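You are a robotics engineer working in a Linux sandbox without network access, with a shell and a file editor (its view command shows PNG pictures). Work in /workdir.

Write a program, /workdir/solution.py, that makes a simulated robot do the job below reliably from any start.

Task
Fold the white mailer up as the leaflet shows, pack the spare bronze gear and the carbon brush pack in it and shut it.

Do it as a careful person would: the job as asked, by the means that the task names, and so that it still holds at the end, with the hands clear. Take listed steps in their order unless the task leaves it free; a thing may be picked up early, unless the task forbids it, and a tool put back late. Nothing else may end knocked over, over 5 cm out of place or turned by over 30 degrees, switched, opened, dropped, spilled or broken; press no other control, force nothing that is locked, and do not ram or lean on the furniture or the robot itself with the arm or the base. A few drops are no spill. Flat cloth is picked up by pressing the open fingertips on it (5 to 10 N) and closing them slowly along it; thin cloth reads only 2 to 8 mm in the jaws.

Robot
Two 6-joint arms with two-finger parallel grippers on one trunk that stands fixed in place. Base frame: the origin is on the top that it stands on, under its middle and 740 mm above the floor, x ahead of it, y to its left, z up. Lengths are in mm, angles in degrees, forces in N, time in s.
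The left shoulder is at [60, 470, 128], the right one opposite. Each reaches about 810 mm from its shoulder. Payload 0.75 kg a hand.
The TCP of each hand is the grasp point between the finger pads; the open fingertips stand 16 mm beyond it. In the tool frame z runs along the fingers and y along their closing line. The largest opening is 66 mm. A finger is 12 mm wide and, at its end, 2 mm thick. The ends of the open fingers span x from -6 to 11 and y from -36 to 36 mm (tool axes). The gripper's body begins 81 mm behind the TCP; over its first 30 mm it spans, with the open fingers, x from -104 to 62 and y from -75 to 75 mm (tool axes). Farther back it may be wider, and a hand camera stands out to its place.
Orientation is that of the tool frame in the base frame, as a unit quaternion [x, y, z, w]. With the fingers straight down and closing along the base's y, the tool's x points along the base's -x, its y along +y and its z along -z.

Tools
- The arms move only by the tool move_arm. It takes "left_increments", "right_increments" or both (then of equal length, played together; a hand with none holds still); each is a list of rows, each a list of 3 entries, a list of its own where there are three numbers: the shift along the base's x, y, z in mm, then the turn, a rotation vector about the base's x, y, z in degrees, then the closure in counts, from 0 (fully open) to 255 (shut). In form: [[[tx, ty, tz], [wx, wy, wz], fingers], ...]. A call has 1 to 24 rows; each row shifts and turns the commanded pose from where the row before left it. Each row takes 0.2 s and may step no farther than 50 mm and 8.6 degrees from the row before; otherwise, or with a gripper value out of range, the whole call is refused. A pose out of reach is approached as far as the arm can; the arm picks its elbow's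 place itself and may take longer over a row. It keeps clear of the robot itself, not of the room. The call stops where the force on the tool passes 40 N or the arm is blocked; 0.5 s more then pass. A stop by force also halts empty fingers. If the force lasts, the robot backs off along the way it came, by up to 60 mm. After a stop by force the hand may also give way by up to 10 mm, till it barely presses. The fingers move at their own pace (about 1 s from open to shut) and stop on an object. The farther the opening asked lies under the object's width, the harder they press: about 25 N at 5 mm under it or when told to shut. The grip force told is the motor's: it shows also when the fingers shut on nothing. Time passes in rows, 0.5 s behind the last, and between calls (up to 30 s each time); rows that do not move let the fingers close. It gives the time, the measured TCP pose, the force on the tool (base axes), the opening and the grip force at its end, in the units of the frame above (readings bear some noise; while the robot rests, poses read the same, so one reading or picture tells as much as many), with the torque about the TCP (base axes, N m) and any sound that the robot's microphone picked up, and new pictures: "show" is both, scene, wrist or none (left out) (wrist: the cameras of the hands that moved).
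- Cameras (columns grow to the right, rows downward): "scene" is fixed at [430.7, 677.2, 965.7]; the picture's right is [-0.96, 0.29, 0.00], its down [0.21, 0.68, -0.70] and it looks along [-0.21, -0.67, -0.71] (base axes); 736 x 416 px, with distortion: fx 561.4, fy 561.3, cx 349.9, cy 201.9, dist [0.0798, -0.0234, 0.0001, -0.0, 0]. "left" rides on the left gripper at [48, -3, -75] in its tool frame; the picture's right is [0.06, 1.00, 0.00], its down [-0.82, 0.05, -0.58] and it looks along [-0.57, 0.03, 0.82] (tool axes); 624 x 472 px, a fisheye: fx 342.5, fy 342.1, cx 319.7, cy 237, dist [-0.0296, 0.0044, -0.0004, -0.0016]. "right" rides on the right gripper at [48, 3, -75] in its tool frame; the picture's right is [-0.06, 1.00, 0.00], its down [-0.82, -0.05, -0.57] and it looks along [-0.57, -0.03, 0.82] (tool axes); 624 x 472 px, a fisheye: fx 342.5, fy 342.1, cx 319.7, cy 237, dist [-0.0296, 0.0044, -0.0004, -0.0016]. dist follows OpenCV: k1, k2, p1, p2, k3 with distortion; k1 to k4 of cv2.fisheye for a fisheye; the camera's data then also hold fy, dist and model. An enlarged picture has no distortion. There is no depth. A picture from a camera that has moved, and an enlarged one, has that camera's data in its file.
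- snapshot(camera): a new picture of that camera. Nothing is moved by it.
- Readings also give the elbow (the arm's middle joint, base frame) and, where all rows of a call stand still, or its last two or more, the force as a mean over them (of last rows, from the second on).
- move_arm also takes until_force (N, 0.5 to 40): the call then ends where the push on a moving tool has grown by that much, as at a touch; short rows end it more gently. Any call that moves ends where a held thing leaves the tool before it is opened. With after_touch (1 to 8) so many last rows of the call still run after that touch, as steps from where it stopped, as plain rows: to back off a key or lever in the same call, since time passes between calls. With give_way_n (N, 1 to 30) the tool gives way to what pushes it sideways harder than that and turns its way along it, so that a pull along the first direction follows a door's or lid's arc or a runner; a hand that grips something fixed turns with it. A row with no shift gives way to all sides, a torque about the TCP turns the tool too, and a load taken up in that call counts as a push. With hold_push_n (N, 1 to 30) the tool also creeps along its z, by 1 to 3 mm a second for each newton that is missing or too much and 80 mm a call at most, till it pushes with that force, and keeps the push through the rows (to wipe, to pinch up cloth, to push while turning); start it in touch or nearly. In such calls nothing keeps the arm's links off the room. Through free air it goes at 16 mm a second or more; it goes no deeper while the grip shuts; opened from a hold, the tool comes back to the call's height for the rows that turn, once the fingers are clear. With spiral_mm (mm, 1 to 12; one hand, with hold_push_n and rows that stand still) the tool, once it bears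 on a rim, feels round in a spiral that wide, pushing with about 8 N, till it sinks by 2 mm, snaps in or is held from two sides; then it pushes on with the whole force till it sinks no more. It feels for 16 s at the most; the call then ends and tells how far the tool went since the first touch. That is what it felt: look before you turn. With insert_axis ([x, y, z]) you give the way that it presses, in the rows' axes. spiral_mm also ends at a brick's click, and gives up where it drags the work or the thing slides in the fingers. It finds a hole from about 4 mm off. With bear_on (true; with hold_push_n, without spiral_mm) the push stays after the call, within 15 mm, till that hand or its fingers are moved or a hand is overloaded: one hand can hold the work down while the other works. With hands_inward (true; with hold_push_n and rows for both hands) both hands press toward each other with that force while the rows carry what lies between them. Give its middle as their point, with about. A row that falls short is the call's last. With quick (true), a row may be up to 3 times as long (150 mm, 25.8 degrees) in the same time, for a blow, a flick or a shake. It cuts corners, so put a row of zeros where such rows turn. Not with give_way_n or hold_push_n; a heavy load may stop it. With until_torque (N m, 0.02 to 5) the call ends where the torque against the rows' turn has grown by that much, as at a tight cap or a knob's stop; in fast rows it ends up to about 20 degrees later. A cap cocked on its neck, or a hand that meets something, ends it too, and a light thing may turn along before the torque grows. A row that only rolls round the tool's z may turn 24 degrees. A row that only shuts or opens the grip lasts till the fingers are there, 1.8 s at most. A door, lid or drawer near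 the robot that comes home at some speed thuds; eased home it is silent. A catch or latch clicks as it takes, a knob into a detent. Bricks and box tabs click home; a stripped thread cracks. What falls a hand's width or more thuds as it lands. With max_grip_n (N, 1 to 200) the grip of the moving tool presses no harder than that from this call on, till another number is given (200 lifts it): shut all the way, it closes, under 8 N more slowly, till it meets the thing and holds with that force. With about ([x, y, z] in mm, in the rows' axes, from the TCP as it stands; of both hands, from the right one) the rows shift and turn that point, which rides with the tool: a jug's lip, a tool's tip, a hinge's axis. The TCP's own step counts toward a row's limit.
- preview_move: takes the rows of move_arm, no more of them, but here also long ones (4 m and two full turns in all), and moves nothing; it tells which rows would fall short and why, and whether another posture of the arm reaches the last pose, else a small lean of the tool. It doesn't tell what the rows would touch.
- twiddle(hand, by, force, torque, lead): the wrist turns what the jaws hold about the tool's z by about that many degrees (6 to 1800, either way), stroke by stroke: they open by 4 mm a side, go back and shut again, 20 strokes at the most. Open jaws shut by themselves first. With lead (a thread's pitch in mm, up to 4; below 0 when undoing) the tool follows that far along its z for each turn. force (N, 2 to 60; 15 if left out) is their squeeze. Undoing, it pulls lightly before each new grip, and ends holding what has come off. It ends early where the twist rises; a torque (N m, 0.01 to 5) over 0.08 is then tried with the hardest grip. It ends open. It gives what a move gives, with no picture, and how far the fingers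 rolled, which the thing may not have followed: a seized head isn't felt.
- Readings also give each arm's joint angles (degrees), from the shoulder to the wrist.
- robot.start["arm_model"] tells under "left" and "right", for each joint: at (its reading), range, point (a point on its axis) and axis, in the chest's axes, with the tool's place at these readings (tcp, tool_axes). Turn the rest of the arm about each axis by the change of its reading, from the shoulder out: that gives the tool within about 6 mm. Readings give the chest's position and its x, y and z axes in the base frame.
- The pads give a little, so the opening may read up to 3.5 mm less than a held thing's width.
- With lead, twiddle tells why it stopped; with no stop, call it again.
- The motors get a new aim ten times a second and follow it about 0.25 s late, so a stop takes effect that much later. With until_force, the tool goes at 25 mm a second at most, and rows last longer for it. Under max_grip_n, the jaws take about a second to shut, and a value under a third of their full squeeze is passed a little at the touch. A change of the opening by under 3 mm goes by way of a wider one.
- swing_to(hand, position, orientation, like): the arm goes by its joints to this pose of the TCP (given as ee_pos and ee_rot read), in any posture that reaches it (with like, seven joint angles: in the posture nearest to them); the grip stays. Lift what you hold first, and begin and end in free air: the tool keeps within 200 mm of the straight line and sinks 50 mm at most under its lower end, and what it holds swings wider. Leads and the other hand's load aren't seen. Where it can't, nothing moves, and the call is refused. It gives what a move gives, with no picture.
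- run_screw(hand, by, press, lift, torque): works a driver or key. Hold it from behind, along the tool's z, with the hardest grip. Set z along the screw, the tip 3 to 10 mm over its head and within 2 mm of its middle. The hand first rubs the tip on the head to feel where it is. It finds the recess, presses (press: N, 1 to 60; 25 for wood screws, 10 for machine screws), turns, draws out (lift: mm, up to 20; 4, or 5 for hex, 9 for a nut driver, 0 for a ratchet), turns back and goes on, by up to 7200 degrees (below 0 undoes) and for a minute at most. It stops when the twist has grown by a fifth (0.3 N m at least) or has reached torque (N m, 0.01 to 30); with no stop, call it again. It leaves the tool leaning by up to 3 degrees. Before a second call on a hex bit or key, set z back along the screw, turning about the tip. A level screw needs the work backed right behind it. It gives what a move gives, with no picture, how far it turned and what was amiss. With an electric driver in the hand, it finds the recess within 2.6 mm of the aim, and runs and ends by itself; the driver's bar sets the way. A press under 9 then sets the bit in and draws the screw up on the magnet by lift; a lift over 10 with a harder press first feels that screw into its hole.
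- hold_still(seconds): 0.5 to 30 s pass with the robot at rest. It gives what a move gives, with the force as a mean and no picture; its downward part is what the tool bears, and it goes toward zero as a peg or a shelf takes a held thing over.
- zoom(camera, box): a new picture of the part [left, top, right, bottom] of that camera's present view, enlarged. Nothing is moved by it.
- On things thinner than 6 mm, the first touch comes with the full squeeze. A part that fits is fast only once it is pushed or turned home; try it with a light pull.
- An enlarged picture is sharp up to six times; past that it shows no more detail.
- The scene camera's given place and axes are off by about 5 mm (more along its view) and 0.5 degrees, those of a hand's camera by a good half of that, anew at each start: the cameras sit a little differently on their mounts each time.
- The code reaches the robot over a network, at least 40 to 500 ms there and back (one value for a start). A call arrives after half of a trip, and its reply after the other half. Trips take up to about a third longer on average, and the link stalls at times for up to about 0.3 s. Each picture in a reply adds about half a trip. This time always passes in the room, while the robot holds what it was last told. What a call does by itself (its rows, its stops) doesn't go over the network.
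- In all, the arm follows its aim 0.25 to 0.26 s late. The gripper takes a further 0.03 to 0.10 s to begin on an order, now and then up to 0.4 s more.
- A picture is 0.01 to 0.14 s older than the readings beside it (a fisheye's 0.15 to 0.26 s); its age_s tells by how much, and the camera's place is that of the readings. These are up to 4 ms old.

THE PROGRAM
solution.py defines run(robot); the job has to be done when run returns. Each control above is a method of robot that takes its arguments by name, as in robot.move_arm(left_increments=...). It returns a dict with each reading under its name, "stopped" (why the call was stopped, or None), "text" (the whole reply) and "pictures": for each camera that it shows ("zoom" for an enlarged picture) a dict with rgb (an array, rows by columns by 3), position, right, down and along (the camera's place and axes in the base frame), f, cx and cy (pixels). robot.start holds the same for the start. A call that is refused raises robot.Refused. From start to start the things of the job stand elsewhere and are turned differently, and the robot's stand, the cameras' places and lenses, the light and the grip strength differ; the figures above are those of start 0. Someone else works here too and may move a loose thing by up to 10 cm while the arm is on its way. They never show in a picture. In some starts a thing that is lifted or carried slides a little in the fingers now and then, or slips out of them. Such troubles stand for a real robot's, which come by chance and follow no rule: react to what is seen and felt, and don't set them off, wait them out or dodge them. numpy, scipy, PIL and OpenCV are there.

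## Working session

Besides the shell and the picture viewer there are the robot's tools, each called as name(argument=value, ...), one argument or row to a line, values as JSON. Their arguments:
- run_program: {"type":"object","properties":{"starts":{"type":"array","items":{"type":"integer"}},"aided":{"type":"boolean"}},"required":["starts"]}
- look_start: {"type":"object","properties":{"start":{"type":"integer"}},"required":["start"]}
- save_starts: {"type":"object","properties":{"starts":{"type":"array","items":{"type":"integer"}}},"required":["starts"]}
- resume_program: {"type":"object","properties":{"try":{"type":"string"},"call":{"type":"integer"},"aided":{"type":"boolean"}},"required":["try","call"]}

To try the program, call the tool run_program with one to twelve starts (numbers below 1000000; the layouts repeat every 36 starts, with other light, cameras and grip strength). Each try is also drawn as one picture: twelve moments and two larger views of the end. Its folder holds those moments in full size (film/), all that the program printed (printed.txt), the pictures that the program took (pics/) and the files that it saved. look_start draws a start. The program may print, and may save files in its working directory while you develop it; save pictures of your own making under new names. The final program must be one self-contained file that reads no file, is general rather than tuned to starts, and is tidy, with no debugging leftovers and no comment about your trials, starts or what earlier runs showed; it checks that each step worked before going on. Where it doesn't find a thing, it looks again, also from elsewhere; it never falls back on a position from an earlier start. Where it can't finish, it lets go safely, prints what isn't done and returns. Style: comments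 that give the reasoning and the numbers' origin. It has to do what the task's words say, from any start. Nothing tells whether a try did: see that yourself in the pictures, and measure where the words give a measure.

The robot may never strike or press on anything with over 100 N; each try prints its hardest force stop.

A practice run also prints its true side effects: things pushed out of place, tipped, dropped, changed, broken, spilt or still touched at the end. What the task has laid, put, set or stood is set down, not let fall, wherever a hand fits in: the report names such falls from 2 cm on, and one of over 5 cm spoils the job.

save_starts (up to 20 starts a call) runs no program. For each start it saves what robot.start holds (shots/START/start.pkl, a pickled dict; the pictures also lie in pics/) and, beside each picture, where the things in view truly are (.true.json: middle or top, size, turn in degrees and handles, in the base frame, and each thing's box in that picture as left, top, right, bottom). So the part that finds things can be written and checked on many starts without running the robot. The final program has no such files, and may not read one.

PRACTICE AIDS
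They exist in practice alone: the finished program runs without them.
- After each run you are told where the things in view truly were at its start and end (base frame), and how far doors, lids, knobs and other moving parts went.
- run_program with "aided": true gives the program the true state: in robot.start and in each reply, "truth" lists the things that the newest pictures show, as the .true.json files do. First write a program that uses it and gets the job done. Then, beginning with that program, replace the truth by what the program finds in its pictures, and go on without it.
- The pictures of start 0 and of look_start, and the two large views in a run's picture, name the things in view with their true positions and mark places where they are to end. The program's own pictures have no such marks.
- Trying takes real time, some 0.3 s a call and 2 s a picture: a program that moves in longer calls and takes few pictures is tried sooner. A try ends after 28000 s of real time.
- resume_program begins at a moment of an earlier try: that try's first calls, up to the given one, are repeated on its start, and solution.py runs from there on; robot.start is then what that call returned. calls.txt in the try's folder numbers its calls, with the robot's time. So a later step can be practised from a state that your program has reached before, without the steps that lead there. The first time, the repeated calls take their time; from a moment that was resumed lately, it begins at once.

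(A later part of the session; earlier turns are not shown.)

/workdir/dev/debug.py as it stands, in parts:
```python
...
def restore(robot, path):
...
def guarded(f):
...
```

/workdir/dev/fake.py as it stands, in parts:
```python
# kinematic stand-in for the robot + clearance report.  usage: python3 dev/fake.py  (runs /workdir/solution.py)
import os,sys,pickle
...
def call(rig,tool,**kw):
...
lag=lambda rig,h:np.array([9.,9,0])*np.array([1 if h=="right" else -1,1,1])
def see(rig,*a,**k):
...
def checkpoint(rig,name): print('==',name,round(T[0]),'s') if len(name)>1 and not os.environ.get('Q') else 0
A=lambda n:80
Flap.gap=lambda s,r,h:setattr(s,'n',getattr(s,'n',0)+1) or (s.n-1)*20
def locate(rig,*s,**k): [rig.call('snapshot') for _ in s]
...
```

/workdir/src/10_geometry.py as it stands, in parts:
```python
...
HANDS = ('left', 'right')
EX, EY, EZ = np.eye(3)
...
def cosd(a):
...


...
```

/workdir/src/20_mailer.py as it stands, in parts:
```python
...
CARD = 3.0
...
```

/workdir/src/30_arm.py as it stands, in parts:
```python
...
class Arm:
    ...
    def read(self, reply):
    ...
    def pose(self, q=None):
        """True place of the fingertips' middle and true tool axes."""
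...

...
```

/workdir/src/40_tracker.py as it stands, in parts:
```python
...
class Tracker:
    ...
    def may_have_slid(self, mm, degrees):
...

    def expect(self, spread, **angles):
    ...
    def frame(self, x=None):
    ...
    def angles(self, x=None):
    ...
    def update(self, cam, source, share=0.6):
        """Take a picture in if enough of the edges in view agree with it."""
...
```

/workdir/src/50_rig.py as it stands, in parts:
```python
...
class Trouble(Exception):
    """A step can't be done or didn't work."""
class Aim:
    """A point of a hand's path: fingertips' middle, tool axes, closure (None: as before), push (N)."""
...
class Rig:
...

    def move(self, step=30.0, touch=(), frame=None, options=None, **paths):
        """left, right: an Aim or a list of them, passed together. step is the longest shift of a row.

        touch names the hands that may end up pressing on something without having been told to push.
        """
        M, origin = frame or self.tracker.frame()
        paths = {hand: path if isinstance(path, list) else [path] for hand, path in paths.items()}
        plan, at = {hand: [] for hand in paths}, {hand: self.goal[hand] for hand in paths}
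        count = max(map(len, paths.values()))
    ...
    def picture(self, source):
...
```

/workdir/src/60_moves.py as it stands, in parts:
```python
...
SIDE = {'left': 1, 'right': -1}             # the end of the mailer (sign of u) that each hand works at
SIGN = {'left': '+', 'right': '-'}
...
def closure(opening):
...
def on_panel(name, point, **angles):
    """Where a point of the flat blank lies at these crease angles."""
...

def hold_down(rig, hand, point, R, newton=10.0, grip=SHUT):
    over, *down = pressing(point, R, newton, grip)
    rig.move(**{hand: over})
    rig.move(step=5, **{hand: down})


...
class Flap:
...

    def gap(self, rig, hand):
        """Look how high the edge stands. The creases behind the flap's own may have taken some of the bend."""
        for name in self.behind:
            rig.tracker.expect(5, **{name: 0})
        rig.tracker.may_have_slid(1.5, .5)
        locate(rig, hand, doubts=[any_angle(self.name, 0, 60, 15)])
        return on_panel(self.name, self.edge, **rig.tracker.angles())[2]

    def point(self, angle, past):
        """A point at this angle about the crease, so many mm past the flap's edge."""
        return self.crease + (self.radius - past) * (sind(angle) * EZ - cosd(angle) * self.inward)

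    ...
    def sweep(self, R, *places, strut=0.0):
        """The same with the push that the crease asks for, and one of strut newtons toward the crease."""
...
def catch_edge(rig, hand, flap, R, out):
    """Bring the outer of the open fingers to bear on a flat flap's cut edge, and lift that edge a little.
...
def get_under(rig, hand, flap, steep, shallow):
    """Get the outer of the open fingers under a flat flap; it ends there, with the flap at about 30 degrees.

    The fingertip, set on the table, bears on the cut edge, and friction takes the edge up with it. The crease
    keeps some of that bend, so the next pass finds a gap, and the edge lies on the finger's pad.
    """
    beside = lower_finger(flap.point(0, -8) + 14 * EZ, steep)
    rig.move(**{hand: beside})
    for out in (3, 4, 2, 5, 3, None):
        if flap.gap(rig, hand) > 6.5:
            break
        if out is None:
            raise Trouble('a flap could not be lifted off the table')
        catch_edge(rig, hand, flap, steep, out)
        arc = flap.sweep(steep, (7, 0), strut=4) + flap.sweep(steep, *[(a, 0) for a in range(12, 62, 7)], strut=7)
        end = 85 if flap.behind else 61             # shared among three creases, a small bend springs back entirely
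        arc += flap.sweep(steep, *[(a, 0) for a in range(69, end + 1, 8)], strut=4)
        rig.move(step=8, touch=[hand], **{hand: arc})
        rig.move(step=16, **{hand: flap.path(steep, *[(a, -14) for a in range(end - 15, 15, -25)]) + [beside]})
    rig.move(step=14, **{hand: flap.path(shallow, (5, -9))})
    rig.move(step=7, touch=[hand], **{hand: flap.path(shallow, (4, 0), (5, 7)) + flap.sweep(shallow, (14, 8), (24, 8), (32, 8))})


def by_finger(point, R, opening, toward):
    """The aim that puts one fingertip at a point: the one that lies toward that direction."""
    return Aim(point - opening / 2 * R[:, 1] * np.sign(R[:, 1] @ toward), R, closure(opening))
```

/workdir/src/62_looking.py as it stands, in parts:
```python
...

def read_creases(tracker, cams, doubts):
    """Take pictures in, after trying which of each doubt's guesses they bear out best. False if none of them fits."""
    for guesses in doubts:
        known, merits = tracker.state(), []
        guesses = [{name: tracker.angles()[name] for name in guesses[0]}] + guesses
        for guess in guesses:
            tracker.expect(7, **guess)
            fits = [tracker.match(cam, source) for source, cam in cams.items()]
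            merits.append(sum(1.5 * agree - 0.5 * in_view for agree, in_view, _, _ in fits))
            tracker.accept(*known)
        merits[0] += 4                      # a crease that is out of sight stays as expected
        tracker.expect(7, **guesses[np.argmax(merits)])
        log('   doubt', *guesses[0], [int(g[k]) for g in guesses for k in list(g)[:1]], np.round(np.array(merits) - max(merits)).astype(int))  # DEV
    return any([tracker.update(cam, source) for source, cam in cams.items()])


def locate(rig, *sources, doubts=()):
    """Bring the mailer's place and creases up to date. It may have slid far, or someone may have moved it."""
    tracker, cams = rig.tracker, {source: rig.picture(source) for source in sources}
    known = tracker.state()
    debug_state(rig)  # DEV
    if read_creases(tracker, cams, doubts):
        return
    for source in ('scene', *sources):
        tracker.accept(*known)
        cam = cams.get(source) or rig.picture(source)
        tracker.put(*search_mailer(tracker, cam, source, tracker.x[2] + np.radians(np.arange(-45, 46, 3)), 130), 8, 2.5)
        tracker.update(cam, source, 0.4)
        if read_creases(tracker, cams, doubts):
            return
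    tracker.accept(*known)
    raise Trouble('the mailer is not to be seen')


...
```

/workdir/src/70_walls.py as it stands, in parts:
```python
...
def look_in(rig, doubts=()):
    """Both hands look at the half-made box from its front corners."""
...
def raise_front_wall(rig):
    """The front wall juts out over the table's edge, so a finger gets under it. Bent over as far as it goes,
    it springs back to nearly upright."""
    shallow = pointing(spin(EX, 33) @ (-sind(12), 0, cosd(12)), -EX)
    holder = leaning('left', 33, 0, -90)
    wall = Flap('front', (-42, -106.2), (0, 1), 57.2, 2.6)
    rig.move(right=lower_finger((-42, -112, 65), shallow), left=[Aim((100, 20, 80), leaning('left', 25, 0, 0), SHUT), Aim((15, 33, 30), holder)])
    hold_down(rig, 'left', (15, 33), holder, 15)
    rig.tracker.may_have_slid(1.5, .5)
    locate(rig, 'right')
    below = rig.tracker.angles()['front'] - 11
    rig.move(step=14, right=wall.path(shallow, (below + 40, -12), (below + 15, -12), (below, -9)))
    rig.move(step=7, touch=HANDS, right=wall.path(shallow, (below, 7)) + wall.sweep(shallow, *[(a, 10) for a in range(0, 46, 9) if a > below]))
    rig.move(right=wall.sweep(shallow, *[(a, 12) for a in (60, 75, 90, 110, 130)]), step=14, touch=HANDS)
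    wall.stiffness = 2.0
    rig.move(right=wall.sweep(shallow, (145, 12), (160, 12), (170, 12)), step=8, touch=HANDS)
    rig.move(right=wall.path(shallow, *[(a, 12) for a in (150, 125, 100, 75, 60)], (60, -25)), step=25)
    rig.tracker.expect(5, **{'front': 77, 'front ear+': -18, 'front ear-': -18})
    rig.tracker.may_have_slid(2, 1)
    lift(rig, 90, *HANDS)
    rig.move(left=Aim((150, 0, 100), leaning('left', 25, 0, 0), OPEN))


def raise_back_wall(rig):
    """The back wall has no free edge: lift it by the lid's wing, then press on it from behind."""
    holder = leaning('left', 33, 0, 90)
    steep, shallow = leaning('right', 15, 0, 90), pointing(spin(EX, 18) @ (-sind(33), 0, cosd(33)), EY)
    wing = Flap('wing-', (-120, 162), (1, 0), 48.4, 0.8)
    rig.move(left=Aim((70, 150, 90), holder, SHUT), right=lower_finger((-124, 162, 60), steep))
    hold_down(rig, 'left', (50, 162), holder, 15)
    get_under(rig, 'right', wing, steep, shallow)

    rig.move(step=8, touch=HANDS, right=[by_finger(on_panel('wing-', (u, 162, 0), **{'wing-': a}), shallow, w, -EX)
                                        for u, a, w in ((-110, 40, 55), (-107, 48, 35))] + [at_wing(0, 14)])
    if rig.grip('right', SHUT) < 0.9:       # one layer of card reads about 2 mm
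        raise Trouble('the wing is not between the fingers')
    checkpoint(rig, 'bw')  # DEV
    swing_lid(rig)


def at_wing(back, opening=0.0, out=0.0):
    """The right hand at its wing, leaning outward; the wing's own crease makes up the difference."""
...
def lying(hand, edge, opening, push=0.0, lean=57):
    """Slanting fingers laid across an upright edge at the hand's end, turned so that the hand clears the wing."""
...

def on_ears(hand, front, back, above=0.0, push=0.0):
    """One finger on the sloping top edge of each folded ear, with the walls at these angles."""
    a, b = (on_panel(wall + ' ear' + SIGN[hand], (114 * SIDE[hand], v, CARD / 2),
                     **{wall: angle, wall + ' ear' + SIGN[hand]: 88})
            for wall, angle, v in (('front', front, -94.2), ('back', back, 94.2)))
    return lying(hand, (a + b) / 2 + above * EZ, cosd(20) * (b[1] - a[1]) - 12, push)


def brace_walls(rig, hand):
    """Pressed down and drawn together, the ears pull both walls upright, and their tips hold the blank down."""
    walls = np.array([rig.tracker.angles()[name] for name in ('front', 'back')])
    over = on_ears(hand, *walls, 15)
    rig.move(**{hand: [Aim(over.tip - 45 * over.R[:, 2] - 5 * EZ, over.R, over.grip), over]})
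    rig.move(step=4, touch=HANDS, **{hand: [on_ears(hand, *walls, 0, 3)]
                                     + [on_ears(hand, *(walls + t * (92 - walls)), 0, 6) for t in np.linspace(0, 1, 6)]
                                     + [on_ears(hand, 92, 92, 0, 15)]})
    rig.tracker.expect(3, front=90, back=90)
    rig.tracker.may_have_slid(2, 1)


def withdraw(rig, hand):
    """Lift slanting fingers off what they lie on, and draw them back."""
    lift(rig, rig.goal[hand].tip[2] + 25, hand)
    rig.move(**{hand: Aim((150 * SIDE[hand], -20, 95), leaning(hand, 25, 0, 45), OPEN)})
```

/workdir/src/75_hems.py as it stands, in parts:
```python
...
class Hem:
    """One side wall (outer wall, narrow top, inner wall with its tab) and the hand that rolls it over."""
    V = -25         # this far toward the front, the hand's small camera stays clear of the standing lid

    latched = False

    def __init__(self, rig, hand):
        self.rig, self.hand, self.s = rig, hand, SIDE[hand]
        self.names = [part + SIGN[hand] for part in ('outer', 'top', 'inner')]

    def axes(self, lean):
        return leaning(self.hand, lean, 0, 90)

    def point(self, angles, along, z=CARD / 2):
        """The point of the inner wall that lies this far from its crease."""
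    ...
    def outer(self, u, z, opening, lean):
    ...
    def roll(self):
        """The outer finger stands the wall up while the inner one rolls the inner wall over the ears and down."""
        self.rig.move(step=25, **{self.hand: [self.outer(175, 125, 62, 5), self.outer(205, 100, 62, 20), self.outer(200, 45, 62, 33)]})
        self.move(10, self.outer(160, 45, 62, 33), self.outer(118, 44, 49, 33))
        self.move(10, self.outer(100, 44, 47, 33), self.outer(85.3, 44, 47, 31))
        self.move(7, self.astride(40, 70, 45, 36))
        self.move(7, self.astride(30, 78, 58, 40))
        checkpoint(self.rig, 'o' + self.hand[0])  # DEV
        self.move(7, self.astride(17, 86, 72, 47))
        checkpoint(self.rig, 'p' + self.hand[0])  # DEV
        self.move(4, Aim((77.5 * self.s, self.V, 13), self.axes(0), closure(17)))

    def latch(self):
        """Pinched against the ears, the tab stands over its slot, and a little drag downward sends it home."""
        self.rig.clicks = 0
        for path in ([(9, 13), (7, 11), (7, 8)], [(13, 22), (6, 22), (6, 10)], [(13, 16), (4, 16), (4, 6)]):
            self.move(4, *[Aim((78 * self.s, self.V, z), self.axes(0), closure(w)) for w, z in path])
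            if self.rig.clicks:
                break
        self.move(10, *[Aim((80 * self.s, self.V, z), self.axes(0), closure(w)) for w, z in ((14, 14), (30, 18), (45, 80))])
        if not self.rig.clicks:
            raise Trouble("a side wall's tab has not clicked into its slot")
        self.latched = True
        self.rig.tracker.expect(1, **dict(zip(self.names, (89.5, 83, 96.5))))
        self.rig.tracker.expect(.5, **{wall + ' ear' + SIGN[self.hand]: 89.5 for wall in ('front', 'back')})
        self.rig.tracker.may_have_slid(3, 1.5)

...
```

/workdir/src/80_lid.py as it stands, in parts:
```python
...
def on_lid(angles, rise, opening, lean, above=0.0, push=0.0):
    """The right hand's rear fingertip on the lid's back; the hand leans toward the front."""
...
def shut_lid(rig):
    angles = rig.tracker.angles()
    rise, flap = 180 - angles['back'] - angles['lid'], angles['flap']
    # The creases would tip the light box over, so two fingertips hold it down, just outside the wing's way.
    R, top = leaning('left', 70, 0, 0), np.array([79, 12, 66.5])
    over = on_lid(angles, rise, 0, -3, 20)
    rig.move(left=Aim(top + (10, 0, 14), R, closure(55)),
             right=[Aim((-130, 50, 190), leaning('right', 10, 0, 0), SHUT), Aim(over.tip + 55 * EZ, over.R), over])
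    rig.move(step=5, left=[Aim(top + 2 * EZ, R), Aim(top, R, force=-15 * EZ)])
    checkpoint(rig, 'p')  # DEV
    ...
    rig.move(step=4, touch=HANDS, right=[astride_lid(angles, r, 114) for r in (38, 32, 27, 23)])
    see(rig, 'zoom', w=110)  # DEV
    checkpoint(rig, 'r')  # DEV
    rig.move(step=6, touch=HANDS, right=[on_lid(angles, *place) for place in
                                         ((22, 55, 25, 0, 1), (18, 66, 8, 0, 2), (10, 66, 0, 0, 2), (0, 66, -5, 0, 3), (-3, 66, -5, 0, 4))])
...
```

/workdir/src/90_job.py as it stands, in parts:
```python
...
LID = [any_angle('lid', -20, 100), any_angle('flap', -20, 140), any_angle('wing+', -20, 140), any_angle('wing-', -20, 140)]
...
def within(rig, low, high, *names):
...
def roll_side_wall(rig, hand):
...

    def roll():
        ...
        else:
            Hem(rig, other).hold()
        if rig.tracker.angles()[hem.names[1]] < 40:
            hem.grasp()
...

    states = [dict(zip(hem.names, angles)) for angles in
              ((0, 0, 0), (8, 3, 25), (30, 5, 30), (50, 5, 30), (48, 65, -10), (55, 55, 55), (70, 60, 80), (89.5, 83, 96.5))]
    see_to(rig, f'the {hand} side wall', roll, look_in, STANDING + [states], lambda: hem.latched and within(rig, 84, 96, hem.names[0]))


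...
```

View /tmp/a.png

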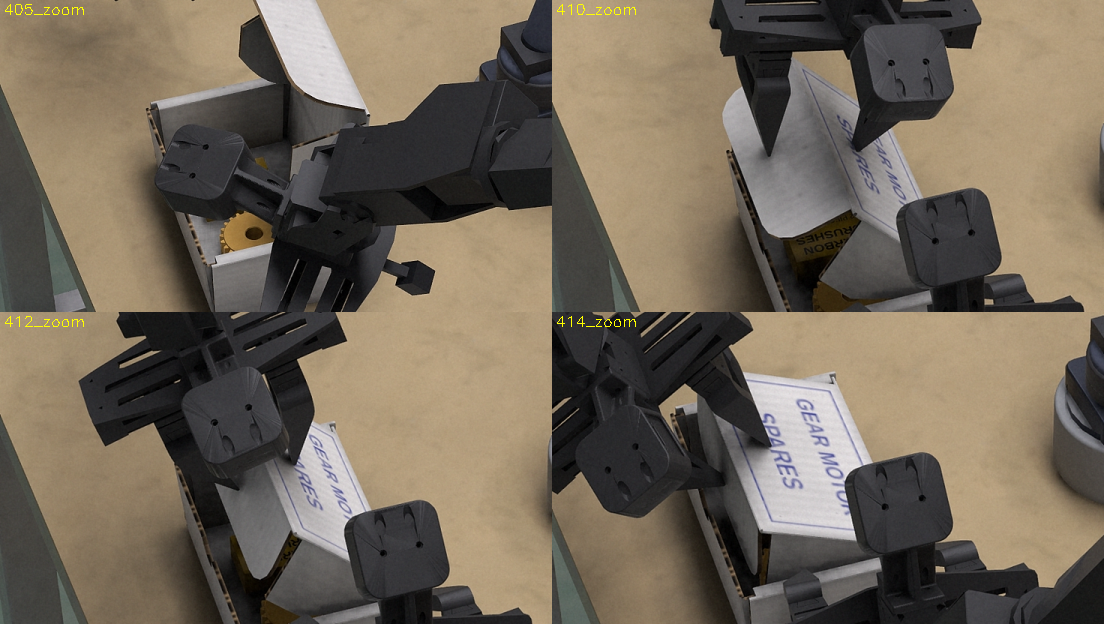

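```bash
cd /workdir; python3 - <<'E'
def sub(f,a,b,n=1):
    s=open('src/'+f).read(); assert a in s,(f,a); open('src/'+f,'w').write(s.replace(a,b,n))
def cut(f,a,b,new):
    s=open('src/'+f).read(); i=s.index(a); j=s.index(b,i); open('src/'+f,'w').write(s[:i]+new+s[j:])
cut('60_moves.py',"    def gap(self","    def point(self",'''    def gap(self, rig):
        """How high the edge stands, as far as is known."""
        return on_panel(self.name, self.edge, **rig.tracker.angles())[2]

    def look(self, rig, hand):
        """See what bend the flap has kept. The creases behind its own may have taken some of it."""
        guesses = ((0, 0, 0), (2, 15, 0), (3, 13, 10), (3, 3, 22), (8, 10, 30)) if self.behind else ((0,), (15,), (30,))
        rig.tracker.may_have_slid(1, .3)
        read_creases(rig.tracker, {hand: rig.picture(hand)}, [[dict(zip((*self.behind, self.name), g)) for g in guesses]], .4)

''')
cut('60_moves.py',"    for out in (3, 4, 2, 5, 3, None):","def by_finger",'''    rig.tracker.may_have_slid(2, 1)
    locate(rig, hand, share=.5)
    for out in (3, 4, 2, 5, 3):
        if flap.gap(rig) < 8:
            catch_edge(rig, hand, flap, steep, out)
            arc = flap.sweep(steep, (7, 0), strut=4) + flap.sweep(steep, *[(a, 0) for a in range(12, 62, 7)], strut=7)
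            end = 85 if flap.behind else 61         # shared among three creases, a small bend springs back entirely
            arc += flap.sweep(steep, *[(a, 0) for a in range(69, end + 1, 8)], strut=4)
            rig.move(step=8, touch=[hand], **{hand: arc})
            rig.move(step=16, **{hand: flap.path(steep, *[(a, -14) for a in range(end - 15, 15, -25)]) + [beside]})
            flap.look(rig, hand)
        if flap.gap(rig) < 8:
            continue
        rig.move(step=14, **{hand: flap.path(shallow, (5, -9))})
        rig.move(step=7, touch=[hand], **{hand: flap.path(shallow, (4, 0), (5, 7)) + flap.sweep(shallow, (14, 8), (24, 8), (32, 8))})
        if rig.lag(hand) @ flap.inward < 5:         # a fingertip that has met the cut edge stays some 9 mm behind
            return
        rig.move(step=16, **{hand: flap.path(shallow, (25, -14)) + [beside]})
        flap.look(rig, hand)
    raise Trouble('a flap could not be lifted off the table')


''')
sub('50_rig.py',"    def move(self, step",'''    def lag(self, hand):
        """How far a hand has stayed behind its aim, in the mailer's axes."""
        return self.tracker.frame()[0].T @ (self.goal[hand].tip - self.arms[hand].pose()[0])

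    def move(self, step''')
sub('62_looking.py',"def read_creases(tracker, cams, doubts):","def read_creases(tracker, cams, doubts, share):")
sub('62_looking.py',"tracker.update(cam, source) for source, cam in cams.items()])","tracker.update(cam, source, share) for source, cam in cams.items()])")
sub('62_looking.py',"def locate(rig, *sources, doubts=()):","def locate(rig, *sources, doubts=(), share=.6):")
sub('62_looking.py',"read_creases(tracker, cams, doubts):","read_creases(tracker, cams, doubts, share):",2)
# brace
cut('70_walls.py',"def on_ears","def withdraw",'''def on_ears(hand, front, back, above=0.0, push=0.0):
    """One finger on the sloping top edge of each folded ear, with the walls at these angles."""
    out = np.interp(min(front, back), (70, 92), (107, 112))     # nearer the tips, a finger may slip off
    a, b = (on_panel(wall + ' ear' + SIGN[hand], (out * SIDE[hand], s * (94.2 + .6 * (114 - out)), CARD / 2),
                     **{wall: angle, wall + ' ear' + SIGN[hand]: 88})
            for wall, angle, s in (('front', front, -1), ('back', back, 1)))
    return lying(hand, (a + b) / 2 + above * EZ, cosd(20) * (b[1] - a[1]) - 12, push)


def brace_walls(rig, hand):
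    """Pressed down and drawn together, the ears pull both walls upright, and their tips hold the blank down.

    The wall that leans more goes first; else its pull would draw the hand off the other ear.
    """
    walls = np.array([rig.tracker.angles()[name] for name in ('front', 'back')])
    over = on_ears(hand, *walls, 15)
    rig.move(**{hand: [Aim(over.tip - 45 * over.R[:, 2] - 5 * EZ, over.R, over.grip), over]})
    rig.move(step=4, touch=HANDS, **{hand: [on_ears(hand, *np.maximum(walls, level), 0, push) for level, push in
                                            zip(np.linspace(walls.min(), 92, 9), np.linspace(4, 10, 9))]
                                     + [on_ears(hand, 92, 92, 0, 15)]})
    rig.tracker.expect(3, front=86, back=86)
    rig.tracker.may_have_slid(2, 1)
    if abs(rig.lag(hand)[1]) > 5:
        raise Trouble('a finger has slipped off its ear')


''')
sub('75_hems.py',"""        self.rig.clicks = 0
        for path in ([(9, 13), (7, 11), (7, 8)], [(13, 22), (6, 22), (6, 10)], [(13, 16), (4, 16), (4, 6)]):
            self.move(4, *[Aim((78 * self.s, self.V, z), self.axes(0), closure(w)) for w, z in path])
            if self.rig.clicks:
                break
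""","""        for path in ([(9, 13), (7, 11), (7, 8)], [(13, 13), (13, 22), (6, 22), (6, 14)]):
            if not self.rig.clicks:
                self.move(4, *[Aim((78 * self.s, self.V, z), self.axes(0), closure(w)) for w, z in path])
""")
cut('75_hems.py',"        if not self.rig.clicks:\n            raise","    def hold",'''        self.rig.tracker.expect(1, **dict(zip(self.names, self.LATCHED)))
        self.rig.tracker.may_have_slid(3, 1.5)

    def stands(self):
        """With the hands away, a side wall that isn't latched springs back to about 55 degrees."""
        tracker = self.rig.tracker
        if tracker.angles()[self.names[0]] < 72 or tracker.angles()[self.names[2]] < 70:
            return False
        tracker.expect(.5, **dict(zip(self.names, self.LATCHED)), **{wall + ' ear' + SIGN[self.hand]: 89.5 for wall in ('front', 'back')})
        return True

''')
sub('75_hems.py',"""
    latched = False
""","""    LATCHED = 89.5, 86, 93
""")
sub('75_hems.py',"""        self.rig.move(step=25, **{self.hand: [self.outer(175, 125""","""        self.rig.clicks = 0
        self.rig.move(step=25, **{self.hand: [self.outer(175, 125""")
sub('90_job.py',"(89.5, 83, 96.5))]","Hem.LATCHED)]")
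sub('90_job.py',"lambda: hem.latched and within(rig, 84, 96, hem.names[0]))","hem.stands)")
sub('90_job.py',"if rig.tracker.angles()[hem.names[1]] < 40:","if rig.tracker.angles()[hem.names[1]] < 45:")
# lid: step by step for the log
cut('80_lid.py',"    rig.move(step=6, touch=HANDS, right=[on_lid(angles, *place)","    see(rig, 'zoom', w=110)  # DEV\n    checkpoint(rig, 's')",'''    for place in ((22, 55, 25, 0, 1), (18, 66, 8, 0, 2), (13, 66, 0, 0, 2), (8, 66, 0, 0, 2), (4, 66, -3, 0, 3), (0, 66, -5, 0, 4), (-3, 66, -5, 0, 4)):
        rig.move(step=6, touch=HANDS, right=on_lid(angles, *place))
        if rig.lag('right')[2] < -4:
            break
''')
open('dev/full.py','w').write('''_run = run
def part(robot):
    if robot.start['clock'] < 1: return _run(robot)
    rig = restore(robot, '/workdir/runs/075_start87/ck_wings.pkl')
    shut_lid(rig); look_in(rig, LID); checkpoint(rig, 'endlid')
run = guarded(part)
''')
s=open('dev/fake.py').read()
s=s.replace("Flap.gap=lambda s,r,h:setattr(s,'n',getattr(s,'n',0)+1) or (s.n-1)*20","Flap.gap=lambda s,r:setattr(s,'n',getattr(s,'n',0)+1) or (s.n-1)*20\nFlap.look=lambda s,r,h:r.call('snapshot')")
open('dev/fake.py','w').write(s)
E
python3 dev/build.py dev/full.py; Q=1 python3 dev/fake.py 13 2>&1 | cut -c1-150 | tail -16
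```

```text
#155  hands 16
#188  l jointstep -23
  set gear [217.  32.   8.]
  set brush pack [217. -22.   8.]
#273  l jointstep -23
#282  r rail-flap -0
#283  r rail-flap -1
#284  r rail-flap -0
#285  r rail-flap -1
#286  r rail-flap -1
#287  r rail-flap -1
#289  r rail-flap -1
#292  l jointstep -23
The mailer is folded, packed and shut.
time 589
NOTE done
```

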